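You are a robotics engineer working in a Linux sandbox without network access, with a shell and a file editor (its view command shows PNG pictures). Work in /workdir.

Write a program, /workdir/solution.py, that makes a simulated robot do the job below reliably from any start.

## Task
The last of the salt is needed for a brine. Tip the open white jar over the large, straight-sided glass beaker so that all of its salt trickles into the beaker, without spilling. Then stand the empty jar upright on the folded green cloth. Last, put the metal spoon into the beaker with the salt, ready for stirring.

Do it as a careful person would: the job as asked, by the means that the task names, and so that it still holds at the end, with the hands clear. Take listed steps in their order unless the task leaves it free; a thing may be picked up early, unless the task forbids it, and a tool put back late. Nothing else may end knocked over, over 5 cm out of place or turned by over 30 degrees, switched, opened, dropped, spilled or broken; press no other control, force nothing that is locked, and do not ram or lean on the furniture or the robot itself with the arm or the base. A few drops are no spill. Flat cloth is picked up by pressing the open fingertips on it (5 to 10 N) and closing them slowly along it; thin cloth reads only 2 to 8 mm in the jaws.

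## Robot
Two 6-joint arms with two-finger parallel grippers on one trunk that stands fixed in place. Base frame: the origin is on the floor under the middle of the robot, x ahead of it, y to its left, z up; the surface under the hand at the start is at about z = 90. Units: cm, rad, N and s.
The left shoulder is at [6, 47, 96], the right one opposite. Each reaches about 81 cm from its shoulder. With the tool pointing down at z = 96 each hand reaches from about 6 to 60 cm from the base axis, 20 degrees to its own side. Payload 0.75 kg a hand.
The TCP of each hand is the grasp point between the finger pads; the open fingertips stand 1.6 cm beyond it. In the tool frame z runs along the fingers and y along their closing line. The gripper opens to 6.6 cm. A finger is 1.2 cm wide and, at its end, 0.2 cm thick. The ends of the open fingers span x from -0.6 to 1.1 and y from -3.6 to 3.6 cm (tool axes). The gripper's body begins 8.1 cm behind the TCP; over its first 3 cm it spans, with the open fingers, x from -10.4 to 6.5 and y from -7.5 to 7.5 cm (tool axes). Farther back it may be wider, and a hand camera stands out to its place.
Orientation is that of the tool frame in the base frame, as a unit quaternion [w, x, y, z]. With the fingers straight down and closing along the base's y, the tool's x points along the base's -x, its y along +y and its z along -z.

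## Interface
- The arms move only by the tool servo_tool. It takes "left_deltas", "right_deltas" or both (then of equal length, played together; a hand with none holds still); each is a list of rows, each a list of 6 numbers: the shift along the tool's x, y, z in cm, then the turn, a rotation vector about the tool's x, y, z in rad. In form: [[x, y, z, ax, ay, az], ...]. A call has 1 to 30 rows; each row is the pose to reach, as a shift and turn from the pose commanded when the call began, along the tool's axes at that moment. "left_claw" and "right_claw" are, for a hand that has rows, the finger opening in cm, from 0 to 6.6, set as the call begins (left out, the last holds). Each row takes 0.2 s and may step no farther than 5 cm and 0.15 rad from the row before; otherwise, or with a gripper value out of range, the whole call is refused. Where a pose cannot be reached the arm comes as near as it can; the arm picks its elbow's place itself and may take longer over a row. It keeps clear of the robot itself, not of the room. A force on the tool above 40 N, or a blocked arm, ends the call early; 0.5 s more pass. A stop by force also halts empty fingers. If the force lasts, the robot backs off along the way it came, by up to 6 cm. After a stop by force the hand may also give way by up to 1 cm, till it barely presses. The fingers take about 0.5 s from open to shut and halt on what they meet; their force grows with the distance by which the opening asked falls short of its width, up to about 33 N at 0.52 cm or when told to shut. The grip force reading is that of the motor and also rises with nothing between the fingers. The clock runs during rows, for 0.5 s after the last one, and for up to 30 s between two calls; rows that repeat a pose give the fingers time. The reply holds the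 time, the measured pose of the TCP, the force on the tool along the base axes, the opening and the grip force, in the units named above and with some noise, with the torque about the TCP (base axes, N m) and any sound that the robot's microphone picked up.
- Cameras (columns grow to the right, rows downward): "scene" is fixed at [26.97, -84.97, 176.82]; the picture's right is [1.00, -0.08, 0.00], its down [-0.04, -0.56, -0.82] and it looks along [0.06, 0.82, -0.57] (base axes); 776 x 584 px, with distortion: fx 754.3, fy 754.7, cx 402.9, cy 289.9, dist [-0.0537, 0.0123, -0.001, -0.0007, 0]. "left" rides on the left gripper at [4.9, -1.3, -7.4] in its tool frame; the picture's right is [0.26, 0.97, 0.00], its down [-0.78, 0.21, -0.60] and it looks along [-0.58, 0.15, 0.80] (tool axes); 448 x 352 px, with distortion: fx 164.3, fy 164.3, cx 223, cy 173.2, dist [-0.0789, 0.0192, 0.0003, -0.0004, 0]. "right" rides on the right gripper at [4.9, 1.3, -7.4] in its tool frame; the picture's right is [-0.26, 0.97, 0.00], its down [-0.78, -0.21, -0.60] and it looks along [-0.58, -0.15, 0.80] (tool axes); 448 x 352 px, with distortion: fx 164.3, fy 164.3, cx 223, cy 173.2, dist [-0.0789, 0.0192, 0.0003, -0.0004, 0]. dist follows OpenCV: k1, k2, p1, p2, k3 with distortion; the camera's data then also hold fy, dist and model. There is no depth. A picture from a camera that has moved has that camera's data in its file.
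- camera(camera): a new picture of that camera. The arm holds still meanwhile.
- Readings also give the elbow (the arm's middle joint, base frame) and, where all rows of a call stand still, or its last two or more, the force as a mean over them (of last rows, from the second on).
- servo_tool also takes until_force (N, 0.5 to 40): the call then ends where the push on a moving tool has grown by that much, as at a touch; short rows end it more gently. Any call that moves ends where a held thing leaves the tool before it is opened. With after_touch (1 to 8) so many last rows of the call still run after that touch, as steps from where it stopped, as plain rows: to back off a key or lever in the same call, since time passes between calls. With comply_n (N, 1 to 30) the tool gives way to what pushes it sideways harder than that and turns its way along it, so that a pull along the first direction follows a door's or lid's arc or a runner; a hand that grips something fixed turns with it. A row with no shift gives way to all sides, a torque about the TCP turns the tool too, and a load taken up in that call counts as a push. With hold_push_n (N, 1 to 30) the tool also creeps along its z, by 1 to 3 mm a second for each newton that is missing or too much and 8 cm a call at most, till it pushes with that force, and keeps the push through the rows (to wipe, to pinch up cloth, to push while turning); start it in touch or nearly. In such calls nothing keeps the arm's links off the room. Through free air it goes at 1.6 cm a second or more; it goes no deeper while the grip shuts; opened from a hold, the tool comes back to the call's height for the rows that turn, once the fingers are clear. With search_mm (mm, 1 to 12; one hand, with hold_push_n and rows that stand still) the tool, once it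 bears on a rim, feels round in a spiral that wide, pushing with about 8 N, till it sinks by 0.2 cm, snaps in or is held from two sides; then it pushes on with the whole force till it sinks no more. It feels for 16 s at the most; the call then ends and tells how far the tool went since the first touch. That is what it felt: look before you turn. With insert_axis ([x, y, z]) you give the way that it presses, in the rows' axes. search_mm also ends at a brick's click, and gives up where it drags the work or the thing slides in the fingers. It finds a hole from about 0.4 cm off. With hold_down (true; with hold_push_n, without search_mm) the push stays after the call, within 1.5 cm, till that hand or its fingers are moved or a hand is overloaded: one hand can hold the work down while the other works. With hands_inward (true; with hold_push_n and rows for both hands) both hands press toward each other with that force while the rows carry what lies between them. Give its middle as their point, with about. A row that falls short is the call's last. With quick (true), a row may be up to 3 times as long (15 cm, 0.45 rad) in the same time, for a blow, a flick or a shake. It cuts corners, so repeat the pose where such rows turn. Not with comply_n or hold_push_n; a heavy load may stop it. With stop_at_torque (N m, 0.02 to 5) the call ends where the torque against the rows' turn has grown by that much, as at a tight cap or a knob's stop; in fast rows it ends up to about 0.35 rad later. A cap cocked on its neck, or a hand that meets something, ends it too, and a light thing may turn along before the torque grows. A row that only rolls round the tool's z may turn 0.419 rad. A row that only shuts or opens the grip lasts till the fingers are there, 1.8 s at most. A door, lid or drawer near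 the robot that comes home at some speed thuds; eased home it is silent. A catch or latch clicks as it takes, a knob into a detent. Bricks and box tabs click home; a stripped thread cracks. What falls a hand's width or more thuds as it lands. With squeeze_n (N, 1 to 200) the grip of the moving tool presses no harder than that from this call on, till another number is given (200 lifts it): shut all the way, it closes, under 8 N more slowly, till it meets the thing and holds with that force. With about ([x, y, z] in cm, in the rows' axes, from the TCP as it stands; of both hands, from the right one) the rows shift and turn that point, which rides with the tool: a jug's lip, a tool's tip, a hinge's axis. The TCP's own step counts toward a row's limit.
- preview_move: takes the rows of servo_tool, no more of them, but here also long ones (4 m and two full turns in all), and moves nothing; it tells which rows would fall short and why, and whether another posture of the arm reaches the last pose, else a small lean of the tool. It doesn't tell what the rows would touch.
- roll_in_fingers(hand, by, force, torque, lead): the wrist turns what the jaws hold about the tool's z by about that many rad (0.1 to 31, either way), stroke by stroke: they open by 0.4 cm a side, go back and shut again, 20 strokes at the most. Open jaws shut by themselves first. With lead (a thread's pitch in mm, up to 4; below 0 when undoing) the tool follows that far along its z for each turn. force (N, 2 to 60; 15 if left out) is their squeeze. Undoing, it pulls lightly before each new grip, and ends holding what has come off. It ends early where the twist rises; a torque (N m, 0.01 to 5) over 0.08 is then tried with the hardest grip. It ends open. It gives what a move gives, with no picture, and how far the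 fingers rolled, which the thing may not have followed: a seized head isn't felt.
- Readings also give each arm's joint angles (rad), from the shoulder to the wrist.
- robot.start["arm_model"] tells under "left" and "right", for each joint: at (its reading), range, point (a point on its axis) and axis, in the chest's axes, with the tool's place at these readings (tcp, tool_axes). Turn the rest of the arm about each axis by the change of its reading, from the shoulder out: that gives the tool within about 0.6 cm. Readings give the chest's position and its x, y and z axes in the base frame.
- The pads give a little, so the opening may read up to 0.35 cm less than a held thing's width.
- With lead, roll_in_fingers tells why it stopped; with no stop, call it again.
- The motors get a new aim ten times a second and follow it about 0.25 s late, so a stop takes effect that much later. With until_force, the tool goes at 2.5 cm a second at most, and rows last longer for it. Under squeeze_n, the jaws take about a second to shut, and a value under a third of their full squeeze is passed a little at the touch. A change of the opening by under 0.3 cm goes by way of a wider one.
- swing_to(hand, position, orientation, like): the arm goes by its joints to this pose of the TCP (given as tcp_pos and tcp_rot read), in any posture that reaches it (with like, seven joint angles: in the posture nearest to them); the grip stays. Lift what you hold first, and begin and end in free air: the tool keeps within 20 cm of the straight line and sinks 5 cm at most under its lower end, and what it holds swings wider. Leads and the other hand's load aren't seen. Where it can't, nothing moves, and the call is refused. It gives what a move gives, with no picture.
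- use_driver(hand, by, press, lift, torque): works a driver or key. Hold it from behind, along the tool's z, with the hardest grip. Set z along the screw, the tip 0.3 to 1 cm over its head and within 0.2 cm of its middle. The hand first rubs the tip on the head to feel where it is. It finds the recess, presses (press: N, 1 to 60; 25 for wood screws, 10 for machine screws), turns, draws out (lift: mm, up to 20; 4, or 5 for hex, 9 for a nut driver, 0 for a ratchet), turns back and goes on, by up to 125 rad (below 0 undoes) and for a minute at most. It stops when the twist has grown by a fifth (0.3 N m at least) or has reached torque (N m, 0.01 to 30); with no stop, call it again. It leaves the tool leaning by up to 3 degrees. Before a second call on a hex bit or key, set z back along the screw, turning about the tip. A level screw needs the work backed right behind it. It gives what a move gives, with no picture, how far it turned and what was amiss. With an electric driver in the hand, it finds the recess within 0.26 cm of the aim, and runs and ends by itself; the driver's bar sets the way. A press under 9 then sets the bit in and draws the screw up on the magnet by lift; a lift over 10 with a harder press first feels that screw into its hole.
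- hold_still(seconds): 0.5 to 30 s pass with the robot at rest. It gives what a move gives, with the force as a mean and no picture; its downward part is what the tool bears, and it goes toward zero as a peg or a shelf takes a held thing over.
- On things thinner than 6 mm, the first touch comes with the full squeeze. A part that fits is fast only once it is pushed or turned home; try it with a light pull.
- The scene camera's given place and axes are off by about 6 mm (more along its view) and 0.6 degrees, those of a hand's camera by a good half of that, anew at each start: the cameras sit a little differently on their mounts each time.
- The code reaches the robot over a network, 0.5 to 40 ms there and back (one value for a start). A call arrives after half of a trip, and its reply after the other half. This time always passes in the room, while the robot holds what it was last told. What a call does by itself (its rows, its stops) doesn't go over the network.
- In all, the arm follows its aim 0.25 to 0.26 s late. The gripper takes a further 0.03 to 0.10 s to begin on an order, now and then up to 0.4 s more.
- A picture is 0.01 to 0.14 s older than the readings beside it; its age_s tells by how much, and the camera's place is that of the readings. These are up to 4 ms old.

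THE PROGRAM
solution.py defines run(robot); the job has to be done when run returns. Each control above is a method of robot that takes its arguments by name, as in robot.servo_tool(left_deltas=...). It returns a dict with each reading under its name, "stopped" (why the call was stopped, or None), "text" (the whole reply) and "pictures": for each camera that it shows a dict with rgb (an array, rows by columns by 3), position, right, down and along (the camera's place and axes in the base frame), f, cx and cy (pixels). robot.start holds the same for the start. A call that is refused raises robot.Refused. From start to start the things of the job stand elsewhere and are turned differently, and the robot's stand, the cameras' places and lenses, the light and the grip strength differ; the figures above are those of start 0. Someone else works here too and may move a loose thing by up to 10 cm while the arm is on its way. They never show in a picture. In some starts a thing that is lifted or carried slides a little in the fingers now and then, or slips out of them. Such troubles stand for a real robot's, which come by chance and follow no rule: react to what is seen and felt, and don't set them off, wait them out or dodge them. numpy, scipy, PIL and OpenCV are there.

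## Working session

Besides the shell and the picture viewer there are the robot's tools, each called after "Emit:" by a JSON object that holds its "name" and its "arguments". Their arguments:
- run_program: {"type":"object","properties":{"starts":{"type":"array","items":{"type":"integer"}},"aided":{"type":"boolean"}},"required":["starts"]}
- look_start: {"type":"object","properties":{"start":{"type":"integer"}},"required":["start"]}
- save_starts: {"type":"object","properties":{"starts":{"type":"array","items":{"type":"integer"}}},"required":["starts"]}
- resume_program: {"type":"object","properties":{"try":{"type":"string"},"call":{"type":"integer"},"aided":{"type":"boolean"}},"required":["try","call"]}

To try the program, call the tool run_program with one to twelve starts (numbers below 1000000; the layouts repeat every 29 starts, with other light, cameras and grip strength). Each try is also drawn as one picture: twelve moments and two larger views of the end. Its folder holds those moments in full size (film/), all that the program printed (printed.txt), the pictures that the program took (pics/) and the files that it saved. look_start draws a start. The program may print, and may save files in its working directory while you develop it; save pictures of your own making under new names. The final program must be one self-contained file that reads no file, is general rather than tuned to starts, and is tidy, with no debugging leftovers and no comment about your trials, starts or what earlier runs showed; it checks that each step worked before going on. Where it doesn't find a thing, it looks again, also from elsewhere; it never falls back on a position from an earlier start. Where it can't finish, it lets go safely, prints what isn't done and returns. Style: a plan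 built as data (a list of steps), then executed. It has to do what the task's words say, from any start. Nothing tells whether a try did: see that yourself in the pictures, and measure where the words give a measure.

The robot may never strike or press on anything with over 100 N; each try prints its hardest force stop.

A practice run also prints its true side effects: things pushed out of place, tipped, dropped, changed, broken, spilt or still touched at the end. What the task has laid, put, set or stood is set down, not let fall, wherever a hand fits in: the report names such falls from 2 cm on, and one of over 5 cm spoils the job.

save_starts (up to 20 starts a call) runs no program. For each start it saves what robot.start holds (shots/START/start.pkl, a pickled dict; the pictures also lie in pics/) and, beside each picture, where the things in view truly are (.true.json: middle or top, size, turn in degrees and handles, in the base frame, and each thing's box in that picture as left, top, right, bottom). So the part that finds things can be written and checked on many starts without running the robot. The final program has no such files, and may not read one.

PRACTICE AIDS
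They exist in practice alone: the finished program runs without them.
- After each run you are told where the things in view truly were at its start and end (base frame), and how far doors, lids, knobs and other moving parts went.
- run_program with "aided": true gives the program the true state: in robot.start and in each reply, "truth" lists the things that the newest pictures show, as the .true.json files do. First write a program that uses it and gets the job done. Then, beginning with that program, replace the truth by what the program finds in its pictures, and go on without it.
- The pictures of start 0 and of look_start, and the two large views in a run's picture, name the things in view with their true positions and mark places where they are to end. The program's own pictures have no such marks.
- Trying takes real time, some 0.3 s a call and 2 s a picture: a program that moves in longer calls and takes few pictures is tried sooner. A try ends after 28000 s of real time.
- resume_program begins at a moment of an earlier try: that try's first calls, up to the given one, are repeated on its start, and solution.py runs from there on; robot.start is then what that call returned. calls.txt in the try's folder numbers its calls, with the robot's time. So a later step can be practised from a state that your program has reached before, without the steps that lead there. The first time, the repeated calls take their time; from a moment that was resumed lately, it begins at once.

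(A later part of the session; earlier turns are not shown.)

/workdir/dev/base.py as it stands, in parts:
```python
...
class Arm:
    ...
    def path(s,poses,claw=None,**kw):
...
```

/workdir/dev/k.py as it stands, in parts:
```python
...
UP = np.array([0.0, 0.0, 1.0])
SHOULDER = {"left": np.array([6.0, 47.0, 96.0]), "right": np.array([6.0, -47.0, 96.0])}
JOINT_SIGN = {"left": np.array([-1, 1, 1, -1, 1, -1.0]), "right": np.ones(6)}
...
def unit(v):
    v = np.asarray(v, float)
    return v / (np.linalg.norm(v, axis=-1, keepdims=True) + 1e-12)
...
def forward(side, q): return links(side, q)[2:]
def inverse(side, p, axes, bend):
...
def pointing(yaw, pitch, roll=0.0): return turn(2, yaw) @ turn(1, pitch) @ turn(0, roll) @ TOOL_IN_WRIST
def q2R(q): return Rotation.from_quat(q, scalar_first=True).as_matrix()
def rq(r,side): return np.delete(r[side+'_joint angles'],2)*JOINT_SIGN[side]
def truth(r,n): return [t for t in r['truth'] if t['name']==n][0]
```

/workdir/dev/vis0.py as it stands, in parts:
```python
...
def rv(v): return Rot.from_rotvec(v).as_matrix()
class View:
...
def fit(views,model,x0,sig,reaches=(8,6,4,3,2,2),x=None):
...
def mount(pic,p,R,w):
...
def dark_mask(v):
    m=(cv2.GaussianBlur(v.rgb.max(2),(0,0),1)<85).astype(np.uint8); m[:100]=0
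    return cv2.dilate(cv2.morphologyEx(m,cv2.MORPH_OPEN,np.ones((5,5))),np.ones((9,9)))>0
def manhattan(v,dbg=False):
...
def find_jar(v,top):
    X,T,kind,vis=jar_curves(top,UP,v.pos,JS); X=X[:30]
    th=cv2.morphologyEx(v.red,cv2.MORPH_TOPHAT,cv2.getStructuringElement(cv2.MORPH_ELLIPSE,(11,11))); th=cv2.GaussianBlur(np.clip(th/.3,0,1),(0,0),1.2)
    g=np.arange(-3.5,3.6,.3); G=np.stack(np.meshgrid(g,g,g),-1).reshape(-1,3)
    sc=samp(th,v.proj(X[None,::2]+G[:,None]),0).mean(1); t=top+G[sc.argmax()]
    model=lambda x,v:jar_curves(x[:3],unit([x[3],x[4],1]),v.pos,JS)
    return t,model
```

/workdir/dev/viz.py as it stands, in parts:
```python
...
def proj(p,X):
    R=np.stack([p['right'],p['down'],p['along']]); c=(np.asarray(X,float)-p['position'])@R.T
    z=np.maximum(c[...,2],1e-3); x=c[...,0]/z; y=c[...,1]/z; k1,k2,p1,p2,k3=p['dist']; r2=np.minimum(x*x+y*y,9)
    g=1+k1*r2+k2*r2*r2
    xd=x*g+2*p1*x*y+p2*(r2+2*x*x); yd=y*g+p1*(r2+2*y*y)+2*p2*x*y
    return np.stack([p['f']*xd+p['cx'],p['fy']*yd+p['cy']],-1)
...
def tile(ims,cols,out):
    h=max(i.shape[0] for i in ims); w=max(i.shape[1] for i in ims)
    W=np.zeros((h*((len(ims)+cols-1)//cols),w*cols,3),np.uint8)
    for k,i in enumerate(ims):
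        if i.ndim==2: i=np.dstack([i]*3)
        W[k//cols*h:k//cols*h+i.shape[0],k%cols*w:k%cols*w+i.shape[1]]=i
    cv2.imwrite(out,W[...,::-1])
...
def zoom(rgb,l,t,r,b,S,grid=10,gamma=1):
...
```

```bash
cd /workdir; cat > dev/e4.py <<'E'
SAG=np.array([0,17,9,0,4,0])/1e3; FR=np.array([3,17,9,3,6,3])/1e3
def run(robot):
    log=[robot.start]; side='left'; S={'c':rq(robot.start,side),'r':robot.start,'d':np.zeros(6)}; D=np.radians
    f=open('out.txt','w'); np.set_printoptions(suppress=True,precision=2,linewidth=200)
    def pr(*a): print(*a,file=f,flush=True)
    now=lambda:rq(S['r'],side)+S['d']
    def swing(q):
        q=q-S['d']-SAG; p,R=forward(side,q); S['c']=q
        S['r']=robot.swing_to(hand=side,position=p.tolist(),orientation=Rotation.from_matrix(R).as_quat(scalar_first=True).tolist(),like=np.insert(q*JOINT_SIGN[side],2,0).tolist())
    def send(C,**kw):
        for i in range(0,len(C),30):
            p0,R0=forward(side,S['c']); P,R=forward(side,C[i:i+30]); S['c']=C[i:i+30][-1]
            r=S['r']=robot.servo_tool(left_deltas=np.c_[(P-p0)@R0,Rotation.from_matrix(R0.T@R).as_rotvec()].tolist(),**kw)
            ex=[l for l in r['text'].split('\n') if not l.startswith(('left_','right_','time','chest','left joints allow'))]
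            if ex: pr(ex)
    def follow(Q,**kw):
        d=np.diff(np.vstack([now(),Q]),axis=0); C=Q-S['d']-SAG+FR*np.clip(d/.001,-1,1)
        send(np.vstack([C,C[-1],Q[-1]-S['d']-SAG]),**kw); pr('  t',S['r']['time_s'],'qerr',((now()-Q[-1])*1e3).round(),'perr',forward(side,now())[0]-forward(side,Q[-1])[0],S['r']['left_ft_force'],S['r']['left_width'],S['r']['left_finger_force'])
    def line(p,R,step=1.5,tn=.08):
        p0,R0=forward(side,now()); w=Rotation.from_matrix(R0.T@R).as_rotvec(); n=int(max(1,np.ceil(np.linalg.norm(p-p0)/step),np.ceil(np.linalg.norm(w)/tn))); t=np.arange(1,n+1)[:,None]/n
        follow(inverse(side,p0+(p-p0)*t,R0@rv(w*t),np.sign(now()[4])))
    st=robot.start; p0,R0,p1,R1=mount(st['pictures']['left'],np.array(st['left_tcp_pos']),q2R(st['left_tcp_rot']),6.57); ok=(~dark_mask(View(st['pictures']['left']))).astype(np.float32)
    obs=[]
    def snap(cam='left',tag=''):
        r=robot.camera(camera=cam); r['q']=rq(S['r'],side); r['d']=S['d']; r['tag']=tag; r['w']=S['r']['left_width']; log.append(r); return r
    def look(cal=True):
        r=snap(); v=View(r['pictures']['left']); v.ok=ok; pt,Rt=forward(side,now()); v.pos=pt+Rt@p1; v.R=Rt@R1
        top=np.array(truth(r,'salt jar')['centre']); top[2]=98.3
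        if cal:
            w,H=manhattan(v); Rt=rv(w)@Rt; v.pos=pt+Rt@p1; v.R=Rt@R1
        t,model=find_jar(v,top); x,q,n,sd=fit([v],model,np.r_[t,0,0],[2,2,2,.02,.02],(5,4,3,2,2))
        m=Rt.T@(x[:3]-pt); pr('jar',x[:3],np.degrees(x[3:]),q,n,'true',top,'in tool',m)
        if cal:
            obs.append((r['q'],Rt,m,top))
            def res(d):
                o=[d/.08]
                for q,Rm,m,top in obs:
                    p,R=forward(side,q+d); o+=[(p+R@m-top)/.1,Rotation.from_matrix(R@Rm.T).as_rotvec()/.01]
                return np.concatenate(o)
            S['d']=least_squares(res,S['d'],loss='soft_l1').x; pr('d',np.degrees(S['d']))
        p,R=forward(side,now()); return p+R@m
    try:
        J=np.array(truth(st,'salt jar')['centre']); J[2]=98.3; B=np.array(truth(st,'large beaker')['centre']); B[2]=101.1
        d=J-SHOULDER[side]; yaw=np.arctan2(d[1],d[0])
        for dy in(.4,-.3):
            R=pointing(yaw+dy,D(60)); swing(inverse(side,J-8*R[:,2]+8*UP,R,1)); look()
        R=pointing(yaw,D(12)); h=np.array([np.cos(yaw),np.sin(yaw),0]); off=-.65*UP-.3*R[:,0]-.6*h
        swing(inverse(side,J-8*h+4*UP,R,-1)); T=look()
        for back in(5,3.5,3.5,2,0):
            line(T+off-back*h,R,1); T=look(back>4)
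        send(np.tile(S['c'],(3,1)),left_claw=0); pr('grip',S['r']['left_width'],S['r']['left_finger_force']); T=look(False)
        p,R=forward(side,now()); mt=R.T@(T-p); ax=R.T@UP
        line(p+9*UP,R); look(False); snap('scene')
        d=B-SHOULDER[side]; yaw=np.arctan2(d[1],d[0])
        for k,roll in enumerate((45,70,90,105,115,125,135,145,155,165)):
            R=pointing(yaw,D(-6),D(roll)); a=R@ax; low=unit(a*a[2]-UP); sidev=unit(a*[1,1,0])
            lip=B-1.3*sidev+UP*np.interp(roll,[45,90,165],[6,4.2,3])
            line(lip-2.8*low-R@mt,R,2,.08 if roll<100 else .04)
            r=snap(tag=str(roll)); snap('scene'); pr(roll,'tilt',np.degrees(np.arccos(a[2])),truth(r,'salt jar'),truth(r,'large beaker'))
        p,R=forward(side,now()); line(p+6*UP,R); line(p+9*UP,pointing(yaw,0,0)); snap('scene'); snap()
    finally:
        pickle.dump(log,open('log.pkl','wb'))
E
cat dev/vis0.py dev/k.py dev/e4.py > solution.py
```

```text
(no output)
```

Emit:
{"name": "run_program", "arguments": {"starts": [19], "aided": true}}

```text
start 19: the program ran to its end; ended at 51 s after 56 calls; force stops 0; side effects: spilled 104 ml or g; spare beaker was pushed out of place; salt jar is still touched; something was spilt; picture: runs/006_start19/film.png
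truly, at the start (base frame, cm): salt jar middle [46.3, 10.3, 94.1], turned -93.0 degrees; large beaker middle [39.4, -1.9, 95.6], turned -50.0 degrees; folded cleaning cloth middle [56.7, 36.5, 91.0], turned 117.0 degrees; sample spoon middle [45.0, -15.1, 90.7], turned 147.0 degrees; analytical balance door middle [48.2, -40.2, 111.8], turned to 0.0 degrees (shut 0.0, open 100.0); analytical balance tare key middle [39.0, -45.0, 95.6], slid to -0.0 (shut 0.0, open 0.2); analytical balance middle [53.8, -40.0, 109.2], turned 0.0 degrees; analytical balance weighing pan middle [57.0, -40.0, 97.0], slid to -0.0 (shut 0.0, open 0.1); plastic beaker middle [49.0, -78.0, 95.6], turned 100.0 degrees
truly, at the end (base frame, cm): salt jar middle [39.9, -1.6, 107.3], turned -99.0 degrees; large beaker middle [43.7, -9.0, 95.6], turned -64.0 degrees; folded cleaning cloth middle [56.7, 36.5, 91.0], turned 117.0 degrees; sample spoon middle [44.6, -15.8, 90.7], turned 155.0 degrees; analytical balance door middle [48.2, -40.2, 111.8], turned to 0.0 degrees (shut 0.0, open 100.0); analytical balance tare key middle [39.0, -45.0, 95.6], slid to -0.0 (shut 0.0, open 0.2); lid middle [59.4, 10.0, 90.7], turned 0.0 degrees; analytical balance middle [53.8, -40.0, 109.2], turned 0.0 degrees; analytical balance weighing pan middle [57.0, -40.0, 97.0], slid to -0.0 (shut 0.0, open 0.1); plastic beaker middle [49.0, -78.0, 95.6], turned 100.0 degrees
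truly, parts that move: analytical balance door turns from 0 (shut) to 100 (open) degrees: 0 at the start, 0 to 0 on the way, 0 at the end; analytical balance tare key slides from 0 (shut) to 2 (open) mm: -0 at the start, -0 to -0 on the way, -0 at the end; analytical balance weighing pan slides from 0 (shut) to 1 (open) mm: -0 at the start, -0 to -0 on the way, -0 at the end; standards drawer slides from 0 (shut) to 380 (open) mm: 0 at the start, 0 to 0 on the way, 0 at the end; archive drawer slides from 0 (shut) to 380 (open) mm: 0 at the start, 0 to 0 on the way, 0 at the end
```

```bash
cd /workdir; sed -e "s/'size[^}]*'tilt'/tilt/g; s/'foot[^}]*}//g; s/'name': //g" runs/006_start19/out.txt | cut -c1-170;  python3 dev/viz.py runs/006_start19 left 1 4 7:19
```

```text
jar [45.84  9.27 98.91] [-0.43  0.31] 0.96201617 136 true [46.3 10.3 98.3] in tool [ 2.82 -1.08 15.04]
d [ 2.22  0.81 -1.05 -2.97  2.61  0.83]
jar [46.29 10.42 98.42] [-0.2   0.43] 0.8740691 136 true [46.3 10.3 98.3] in tool [ 3.58  0.03 14.09]
d [ 1.79  1.1  -1.45 -2.34  3.14  0.07]
jar [46.74  9.07 98.32] [0.31 0.48] 0.6097144 72 true [46.3 10.3 98.3] in tool [ 1.7  -0.94  9.41]
d [ 2.15 -0.33  1.16 -2.98  1.14  0.55]
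  t 8.4 qerr [-2.  1. -1.  3. -4.  2.] perr [-0.05 -0.12  0.07] [-3.0, -0.4, -3.4] 6.6 0.1
jar [48.97  8.78 99.34] [0.25 0.1 ] 0.4129469 116 true [46.3 10.3 98.3] in tool [-3.13  1.02  7.87]
d [ 2.17 -0.45  1.52 -3.    0.88  0.41]
  t 10.5 qerr [ 2.  3. -3.  8.  3. -7.] perr [ 0.07 -0.02 -0.1 ] [-0.6, -0.8, 0.0] 6.6 0.1
jar [48.69 10.   98.8 ] [-0.67 -0.06] 0.33619338 94 true [46.7 10.2 98.3] in tool [-0.43  0.54  3.13]
  t 11.9 qerr [ -1.  -0.  -3.  14.   0. -10.] perr [-0.07 -0.19  0.13] [-1.1, -1.4, -3.9] 6.6 0.0
jar [49.54  8.61 99.59] [-0.03  0.09] 0.25952438 116 true [46.8 10.6 98.3] in tool [-2.14 -0.23  5.2 ]
  t 13.7 qerr [-1.  3. -3. -7.  7.  6.] perr [ 0.05 -0.04 -0.14] [1.6, -2.8, -0.5] 6.6 0.1
jar [50.42  8.5  99.63] [-0.12 -0.17] 0.23842856 90 true [46.9 10.6 98.3] in tool [-1.2   0.5   3.02]
  t 15.3 qerr [  1.   2.  -2.  15.   6. -12.] perr [-0.02 -0.05 -0.14] [-1.1, -0.5, -0.7] 6.6 0.1
jar [ 50.12  12.35 100.01] [-0.07  0.09] 0.11172449 57 true [47.1 10.4 98.3] in tool [-0.37  2.68 -2.45]
grip 4.94 32.9
jar [49.71 12.47 99.75] [-0.03 -0.  ] 0.10266873 51 true [47.5 10.7 98.3] in tool [ 0.11  2.35 -2.75]
  t 18.9 qerr [ 0. 14.  2.  8. -3. -7.] perr [ 0.08 -0.12 -0.88] [0.0, -2.0, -3.5] 4.94 32.5
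jar [ 51.06   7.62 102.  ] [ 0.   -0.01] 0.00450615 62 true [47.6 10.9 98.3] in tool [ 4.95 -0.32  2.56]
  t 22.3 qerr [  5.   1.  -4.   6.  -6. -19.] perr [0.2  0.08 0.22] [-0.1, 1.2, -0.5] 4.93 33.3
45 tilt 48.074259135588306 {'salt jar', 'centre': [45.0, -1.2, 103.5], tilt: 46,  {'large beaker', 'centre': [38.0, -4.7, 95.6], tilt: 0, 
  t 24.5 qerr [ -9. -28. -12.  -4.  -9. -32.] perr [-0.53 -0.12  2.5 ] [-2.9, 0.9, 11.1] 4.93 32.7
70 tilt 71.73107206092513 {'salt jar', 'centre': [45.1, -0.1, 106.7], tilt: 69,  {'large beaker', 'centre': [39.7, -3.8, 95.9], tilt: 6, 
  t 26.4 qerr [ 0.  6.  0. -2. -2. -5.] perr [ 0.06 -0.02 -0.36] [-2.6, 2.6, -1.1] 4.93 33.0
90 tilt 91.09915670290214 {'salt jar', 'centre': [45.7, 0.7, 105.2], tilt: 89,  {'large beaker', 'centre': [43.7, -9.0, 95.6], tilt: 0, 
  t 29.0 qerr [ 1.  5.  1.  4. -5. -8.] perr [ 0.02 -0.01 -0.28] [-3.5, 4.5, -1.9] 4.93 33.2
105 tilt 105.73040439553725 {'salt jar', 'centre': [45.3, 0.8, 106.5], tilt: 104,  {'large beaker', 'centre': [43.7, -9.0, 95.6], tilt: 0, 
  t 30.9 qerr [ 0.  4.  0. -5. -1. -2.] perr [ 0.08  0.01 -0.23] [-0.2, 1.4, 0.3] 4.93 33.1
115 tilt 115.50828197271292 {'salt jar', 'centre': [45.0, 0.8, 107.3], tilt: 113,  {'large beaker', 'centre': [43.7, -9.0, 95.6], tilt: 0, 
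  t 32.9 qerr [ 1.  2.  3.  3. -4. -5.] perr [-0.01  0.04 -0.2 ] [-3.1, 4.4, -1.7] 4.92 33.0
125 tilt 125.29197064272068 {'salt jar', 'centre': [44.3, 0.6, 108.1], tilt: 123,  {'large beaker', 'centre': [43.7, -9.0, 95.6], tilt: 0, 
  t 34.9 qerr [ 2.  1. -1. -2. -4. -2.] perr [0.12 0.06 0.09] [0.0, 0.5, -0.2] 4.92 32.6
135 tilt 135.06809930823368 {'salt jar', 'centre': [43.8, 0.5, 108.9], tilt: 133,  {'large beaker', 'centre': [43.7, -9.0, 95.6], tilt: 0, 
  t 36.8 qerr [-2. -1. -0. -7. -0.  7.] perr [-0.03 -0.02  0.05] [-3.9, 7.1, -1.3] 4.9 32.0
145 tilt 144.81500285625603 {'salt jar', 'centre': [42.9, 0.1, 109.3], tilt: 143,  {'large beaker', 'centre': [43.7, -9.0, 95.6], tilt: 0, 
  t 38.8 qerr [-0. -1. -3. -6. -0.  6.] perr [0.09 0.02 0.19] [0.3, 1.6, -0.2] 4.87 31.8
155 tilt 154.48439539643184 {'salt jar', 'centre': [42.2, -0.2, 109.7], tilt: 152,  {'large beaker', 'centre': [43.7, -9.0, 95.6], tilt: 0, 
  t 40.7 qerr [-2.  1. -2.  1. -6. -1.] perr [-0.08 -0.08  0.12] [-3.9, 4.4, -0.6] 4.87 31.5
165 tilt 163.91989305172808 {'salt jar', 'centre': [41.1, -0.5, 109.8], tilt: 161,  {'large beaker', 'centre': [43.7, -9.0, 95.6], tilt: 0, 
  t 42.5 qerr [ 0.  9.  1.  0. -1. -1.] perr [ 0.06 -0.09 -0.58] [3.3, -5.4, -3.0] 4.87 31.7
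  t 51.1 qerr [ 1. 11. -1.  7.  2. -3.] perr [ 0.13 -0.15 -0.65] [1.4, -0.9, -3.1] 4.87 31.3
```

View /workdir/pics/v.png

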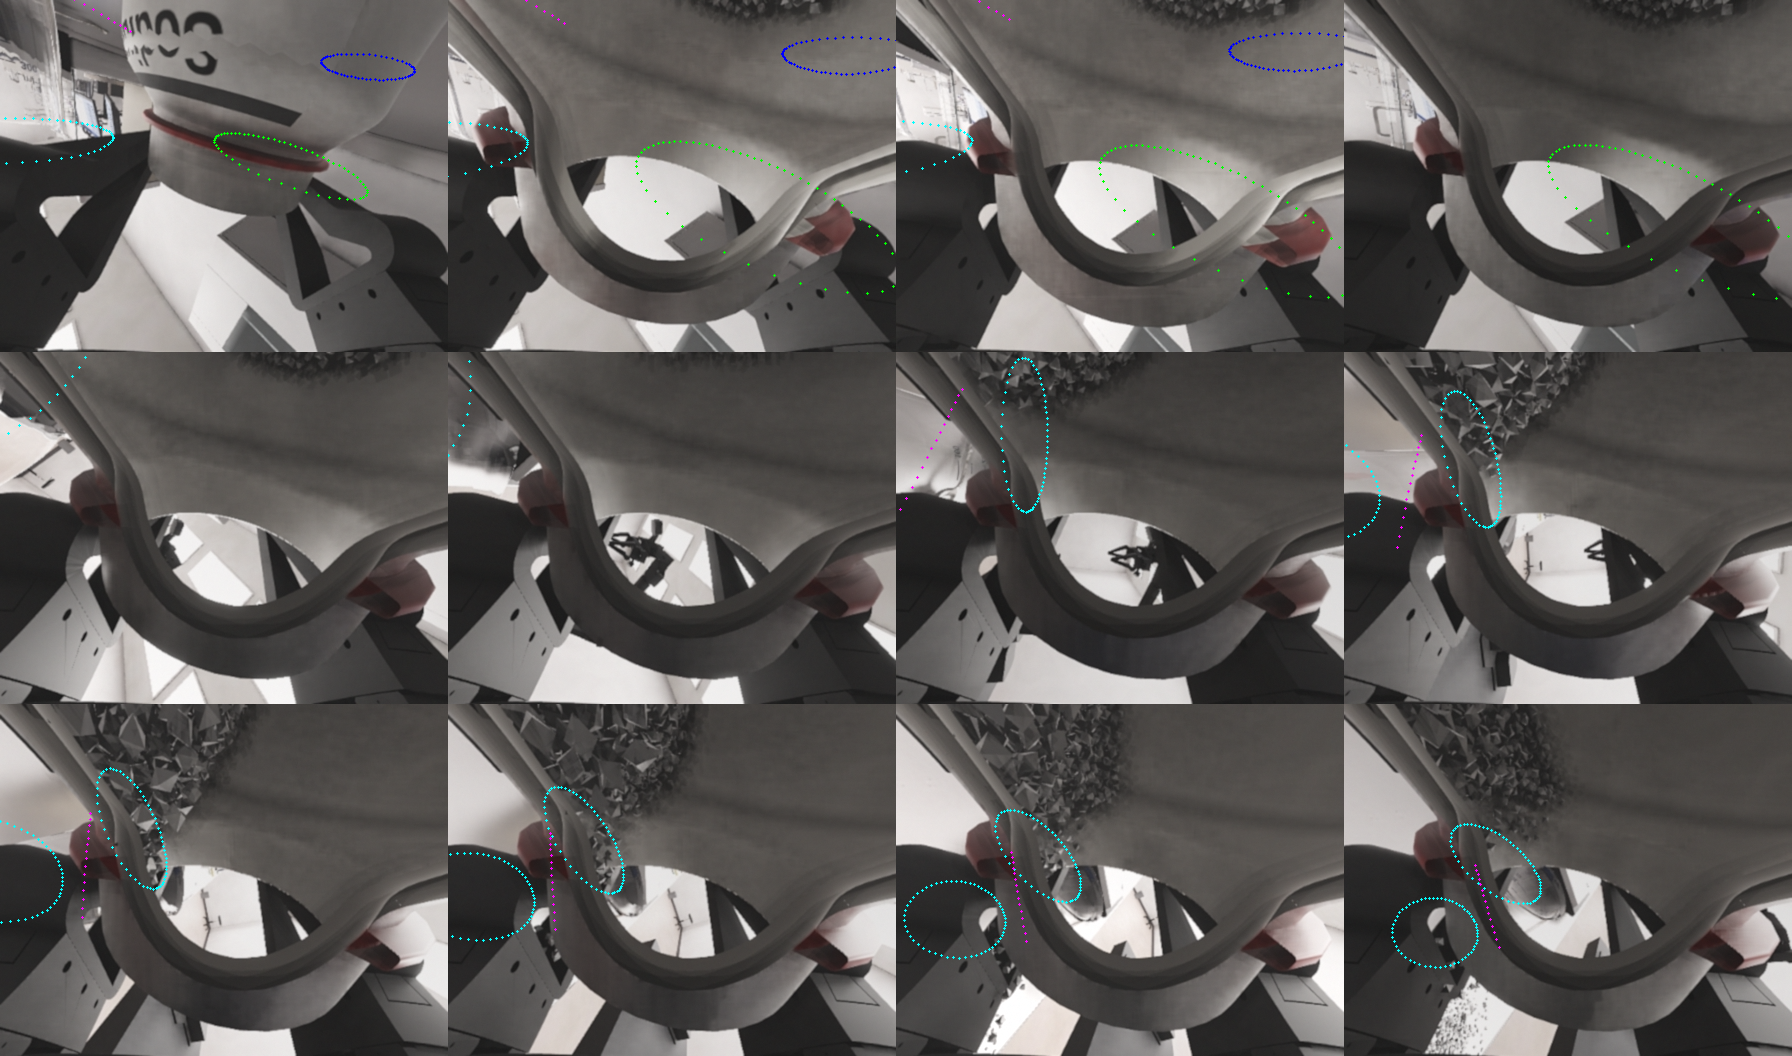

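```bash
cd /workdir; cat > dev/t.py <<'E'
import sys; sys.path.insert(0,'dev')
from viz import *
log=pickle.load(open('runs/006_start19/log.pkl','rb'))
L=[r for r in log if 'left' in r['pictures']]; Sc=[r for r in log if 'scene' in r['pictures']]
ims=[L[i]['pictures']['left']['rgb'] for i in(3,4,5,6,19,20,21)]
for i in(5,7,9,10,11):
    p=Sc[i]['pictures']['scene']; u=proj(p,[42,-2,100]).astype(int); ims.append(zoom(p['rgb'],u[0]-112,u[1]-88,u[0]+112,u[1]+88,2,0))
tile(ims,4,'pics/v.png')
E
python3 dev/t.py
```

```text
(no output)
```

View /workdir/pics/v.png

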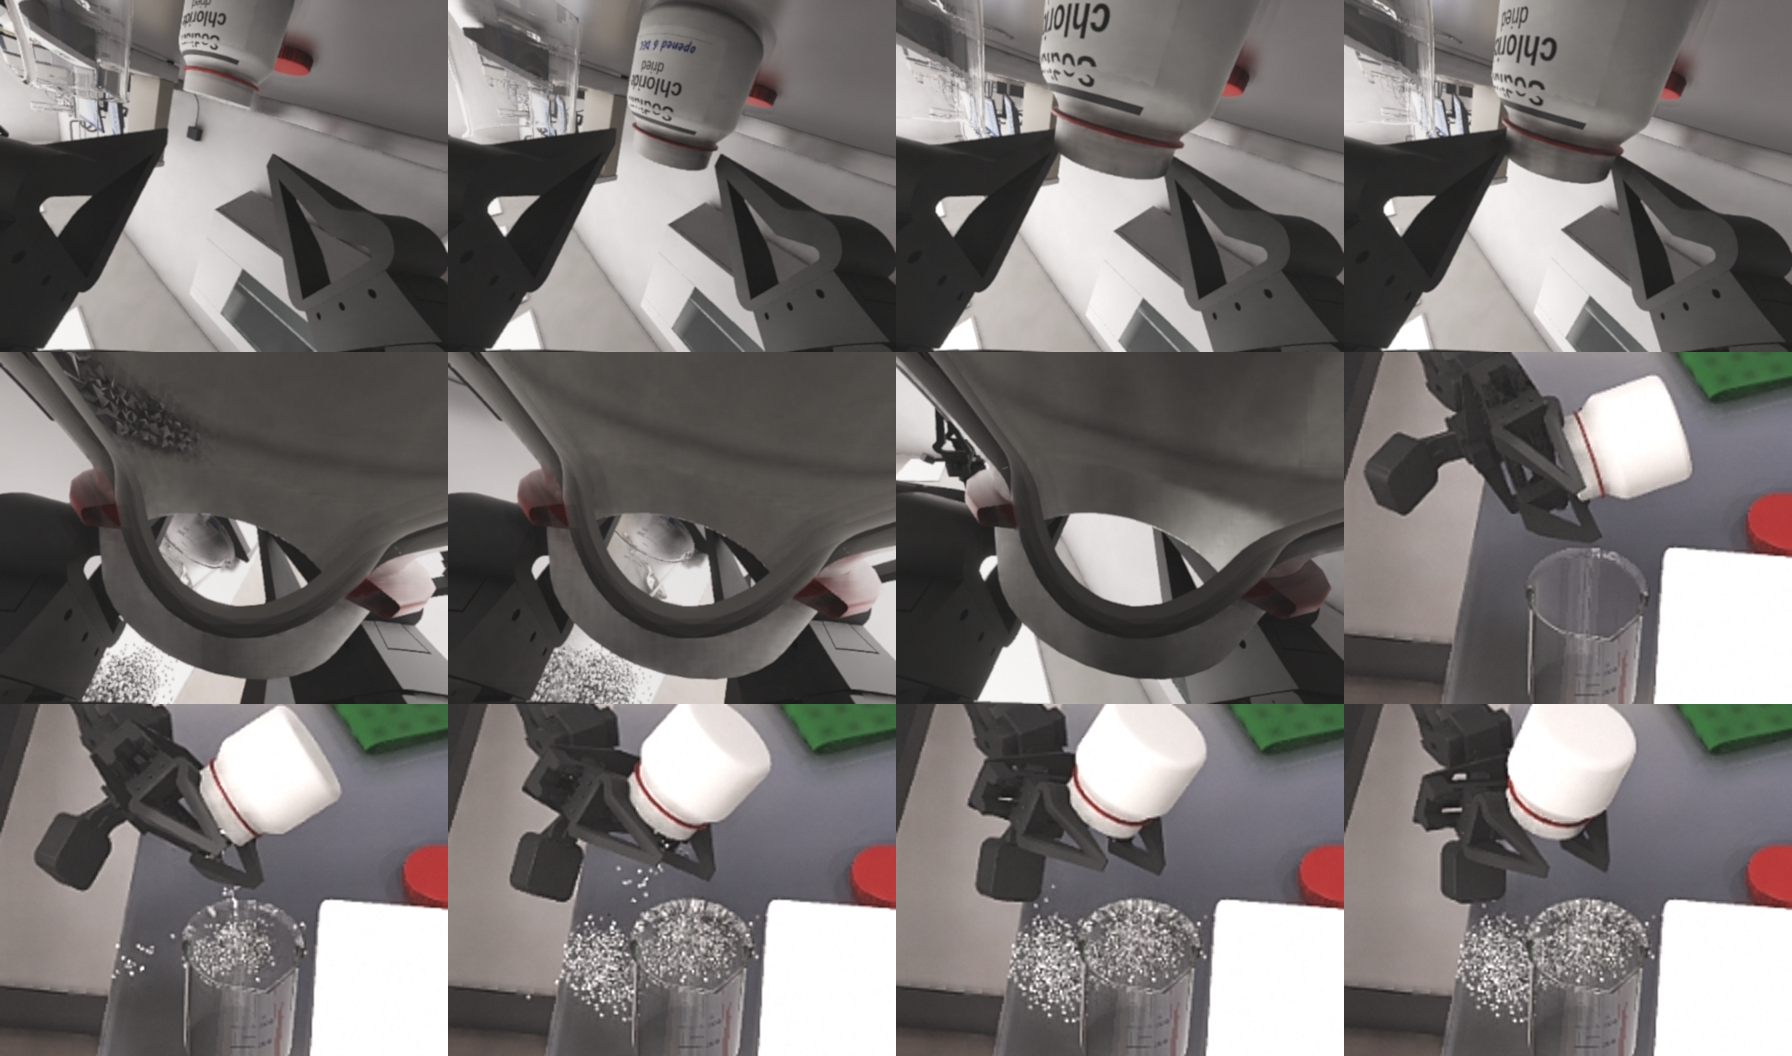

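```bash
cd /workdir; mkdir -p src; cat > src/1_geometry.py <<'E'
"""Pour the jar's salt into the glass beaker, stand the jar on the cloth, put the spoon in the beaker.

Things are found by fitting their outlines to the pictures. The same pictures calibrate the arms'
joints and the cameras, and every move is checked against a model of the arms and the bench.
Lengths are in cm and angles in rad, in the base frame unless said otherwise.
"""
import itertools
from functools import cached_property

import cv2
import numpy as np
from scipy.ndimage import map_coordinates
from scipy.optimize import least_squares
from scipy.spatial.transform import Rotation

UP = np.array([0.0, 0.0, 1.0])
DEG = np.pi / 180
BENCH = 90.0
WORK_AREA = ((22.0, 80.0), (-40.0, 60.0))

JAR_HEIGHT, JAR_RADIUS, NECK_RADIUS, MOUTH_RADIUS = 8.3, 4.0, 3.1, 2.8
BEAKER_HEIGHT, BEAKER_RADIUS, RIM_RADIUS = 11.1, 4.0, 4.2
LID_HEIGHT, LID_RADIUS = 1.5, 3.4
CLOTH_HEIGHT, CLOTH_HALF = 2.0, 8.0
SPOON_HALF = 7.0

OPEN = 6.6
FINGERTIP = np.array([0.35, 0.0, 1.64])
SHOULDER = {"left": np.array([6.0, 47.0, 96.0]), "right": np.array([6.0, -47.0, 96.0])}
JOINT_SIGN = {"left": np.array([-1.0, 1, 1, -1, 1, -1]), "right": np.ones(6)}
UPPER_ARM, UPPER_LEAN, FOREARM, HAND = 30.585, 0.19595, 30.0, 19.97
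TOOL_IN_WRIST = np.array([[0.0, 0, 1], [0, 1, 0], [-1, 0, 0]])


class Trouble(Exception):
    """A step did not work out; the message says what was seen or felt."""


# ---------------------------------------------------------------- geometry

def unit(v):
    v = np.asarray(v, float)
    return v / (length(v)[..., None] + 1e-12)


def length(v):
    return np.sqrt(dot(v, v))


def dot(a, b):
    return np.einsum("...i,...i->...", a, b)


def level(v):
    return np.asarray(v) * [1, 1, 0]


def heading(yaw):
    return np.stack([np.cos(yaw), np.sin(yaw), np.zeros(np.shape(yaw))], -1)


def bearing(v):
    return np.arctan2(v[..., 1], v[..., 0])


def at_height(xy, z):
    xy = np.asarray(xy, float)[..., :2]
    return np.concatenate([xy, np.full(xy.shape[:-1] + (1,), z)], -1)


def grid(*ranges):
    """Every combination of the given values, one in each row."""
    return np.stack(np.meshgrid(*ranges, indexing="ij"), -1).reshape(-1, len(ranges)).astype(float)


def turn(axis, angle):
    """Rotation matrices about the x (0), y (1) or z (2) axis."""
    i, j = (axis + 1) % 3, (axis + 2) % 3
    m = np.zeros(np.shape(angle) + (3, 3))
    m[..., axis, axis] = 1
    m[..., i, i] = m[..., j, j] = np.cos(angle)
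    m[..., j, i] = np.sin(angle)
    m[..., i, j] = -np.sin(angle)
    return m


def rotation(vector):
    return Rotation.from_rotvec(vector).as_matrix()


def rotation_vector(matrix):
    return Rotation.from_matrix(matrix).as_rotvec()


def transposed(m):
    return np.swapaxes(m, -1, -2)


def pointing(yaw, pitch, roll=0.0):
    """Tool axes for fingers that point along yaw, pitch below the level; unrolled, the camera is under."""
    return turn(2, yaw) @ turn(1, pitch) @ turn(0, roll) @ TOOL_IN_WRIST


# ---------------------------------------------------------------- the arm's shape

def links(side, q):
    """Elbow, wrist, TCP and tool axes at the six joint angles q."""
    waist = turn(2, q[..., 0])
    elbow = SHOULDER[side] + UPPER_ARM * (waist @ turn(1, q[..., 1] + UPPER_LEAN))[..., 2]
    forearm = waist @ turn(1, q[..., 1] + q[..., 2] - np.pi / 2)
    wrist = elbow + FOREARM * forearm[..., 0]
    axes = forearm @ turn(0, q[..., 3]) @ turn(1, q[..., 4]) @ turn(0, q[..., 5]) @ TOOL_IN_WRIST
    return elbow, wrist, wrist + HAND * axes[..., 2], axes


def forward(side, q):
    return links(side, q)[2:]


def inverse(side, tcp, axes, bend):
    """Joint angles for a tool pose, the wrist bent down (+1) or up (-1); NaN where out of reach."""
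    wrist = tcp - HAND * axes[..., 2] - SHOULDER[side]
    span = length(wrist)
    with np.errstate(invalid="ignore"):
        lift = np.arccos((UPPER_ARM ** 2 + span ** 2 - FOREARM ** 2) / (2 * UPPER_ARM * span))
        fold = np.arccos((span ** 2 - UPPER_ARM ** 2 - FOREARM ** 2) / (2 * UPPER_ARM * FOREARM))
    waist = bearing(wrist)
    shoulder = np.arccos(wrist[..., 2] / span) - lift - UPPER_LEAN
    elbow = fold + UPPER_LEAN
    m = transposed(turn(2, waist) @ turn(1, shoulder + elbow - np.pi / 2)) @ axes @ TOOL_IN_WRIST.T
    return np.stack([waist, shoulder, elbow,
                     np.arctan2(bend * m[..., 1, 0], -bend * m[..., 2, 0]),
                     bend * np.arccos(np.clip(m[..., 0, 0], -1, 1)),
                     np.arctan2(bend * m[..., 0, 1], bend * m[..., 0, 2])], -1)


def finger(points, width, sign):
    """Points of one finger in the tool frame, from their places relative to the jaw's half opening."""
    points = np.array(points, float)
    points[..., 1] = sign * (points[..., 1] + width / 2)
    return points


BLADE_TIP = [(0.85, 0, 1.64), (-0.14, 0, 1.64), (0.85, 0.3, 1.64), (-0.14, 0.3, 1.64)]
BLADE_ROOT = [(2.1, 0.7, -5.6), (-2.8, 0.7, -5.6), (2.3, 3.3, -5.6), (-2.8, 3.3, -5.6)]
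KNUCKLE = grid([-2.3, 3.1], [0.7, 3.9], [-4.4, -8.1])
GRIPPER_BALLS = np.vstack([
    grid([-1.5, 1.5], np.linspace(-5.2, 5.2, 5), [-10.1], [2.2]),
    grid([0], [0], [-14, -17, -20], [3.6]),
    [(-5, 0, -13, 1.8), (-8.2, 0, -11.8, 3.1), (5.2, 1.3, -8.6, 1.5), (5.2, -1.3, -8.6, 1.5)]])


def hand_balls(width):
    """Balls (x, y, z, radius) in the tool frame that stand for the gripper."""
    blade = np.linspace(BLADE_TIP, BLADE_ROOT, 9).reshape(-1, 3)
    one = np.vstack([np.c_[blade, np.zeros(len(blade))], [(1.3, 2.2, -6.3, 1.9), (-1, 2.2, -6.6, 1.9)]])
    return np.vstack([finger(one, width, 1), finger(one, width, -1), GRIPPER_BALLS])


def body_balls(side, q, tool_balls):
    """Middles and radii of the balls of a whole arm, for each row of joint angles."""
    elbow, wrist, tcp, axes = links(side, q)
    upper = [SHOULDER[side] + t * (elbow - SHOULDER[side]) for t in (0.4, 0.6, 0.8)]
    lower = [elbow + t * (wrist - elbow) for t in (0, 0.15, 0.3, 0.45, 0.6, 0.73, 0.86)]
    tool = tcp[..., None, :] + tool_balls[:, :3] @ transposed(axes)
    radii = np.r_[3.5, 3.5, 5, 5.5, 5.5, 3.8, 3, 3.5, 3.5, 3.5, tool_balls[:, 3]]
    return np.concatenate([np.stack(upper + lower, -2), tool], -2), radii
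E
cat > dev/t.py <<'E'
import sys; sys.path.insert(0,'dev')
from viz import *
exec(open('src/1_geometry.py').read())
log=pickle.load(open('runs/006_start19/log.pkl','rb'))
Sc=[r for r in log if 'scene' in r['pictures']]; ims=[]
def ov(p,side,q,w,c,h):
    X,r=body_balls(side,q,hand_balls(w)); S=300/h; im=cv2.resize((255*(p['rgb']/255)**.6).astype(np.uint8),None,fx=S,fy=S)
    for x,rr in zip(X,r):
        u=proj(p,x)*S; cv2.circle(im,(int(u[0]),int(u[1])),max(1,int(rr*p['f']*S/((x-p['position'])@p['along']))),(255,200,0),1)
    im=np.pad(im,((600,600),(600,600),(0,0))); u=(proj(p,X[c])*S).astype(int)+600; ims.append(im[u[1]-300:u[1]+300,u[0]-300:u[0]+300])
for i in(1,3,7): ov(Sc[i]['pictures']['scene'],'left',Sc[i]['q']+Sc[i]['d'],4.9,-7,130)
for s,side,h in((0,'left',150),(26,'left',260),(3,'right',170)):
    d=pickle.load(open(f'shots/{s}/start.pkl','rb')); ov(d['pictures']['scene'],side,np.delete(d[side+'_joint angles'],2)*JOINT_SIGN[side],6.6,7,h)
tile(ims,3,'pics/v.png')
E
python3 dev/t.py
```

```text
(no output)
```

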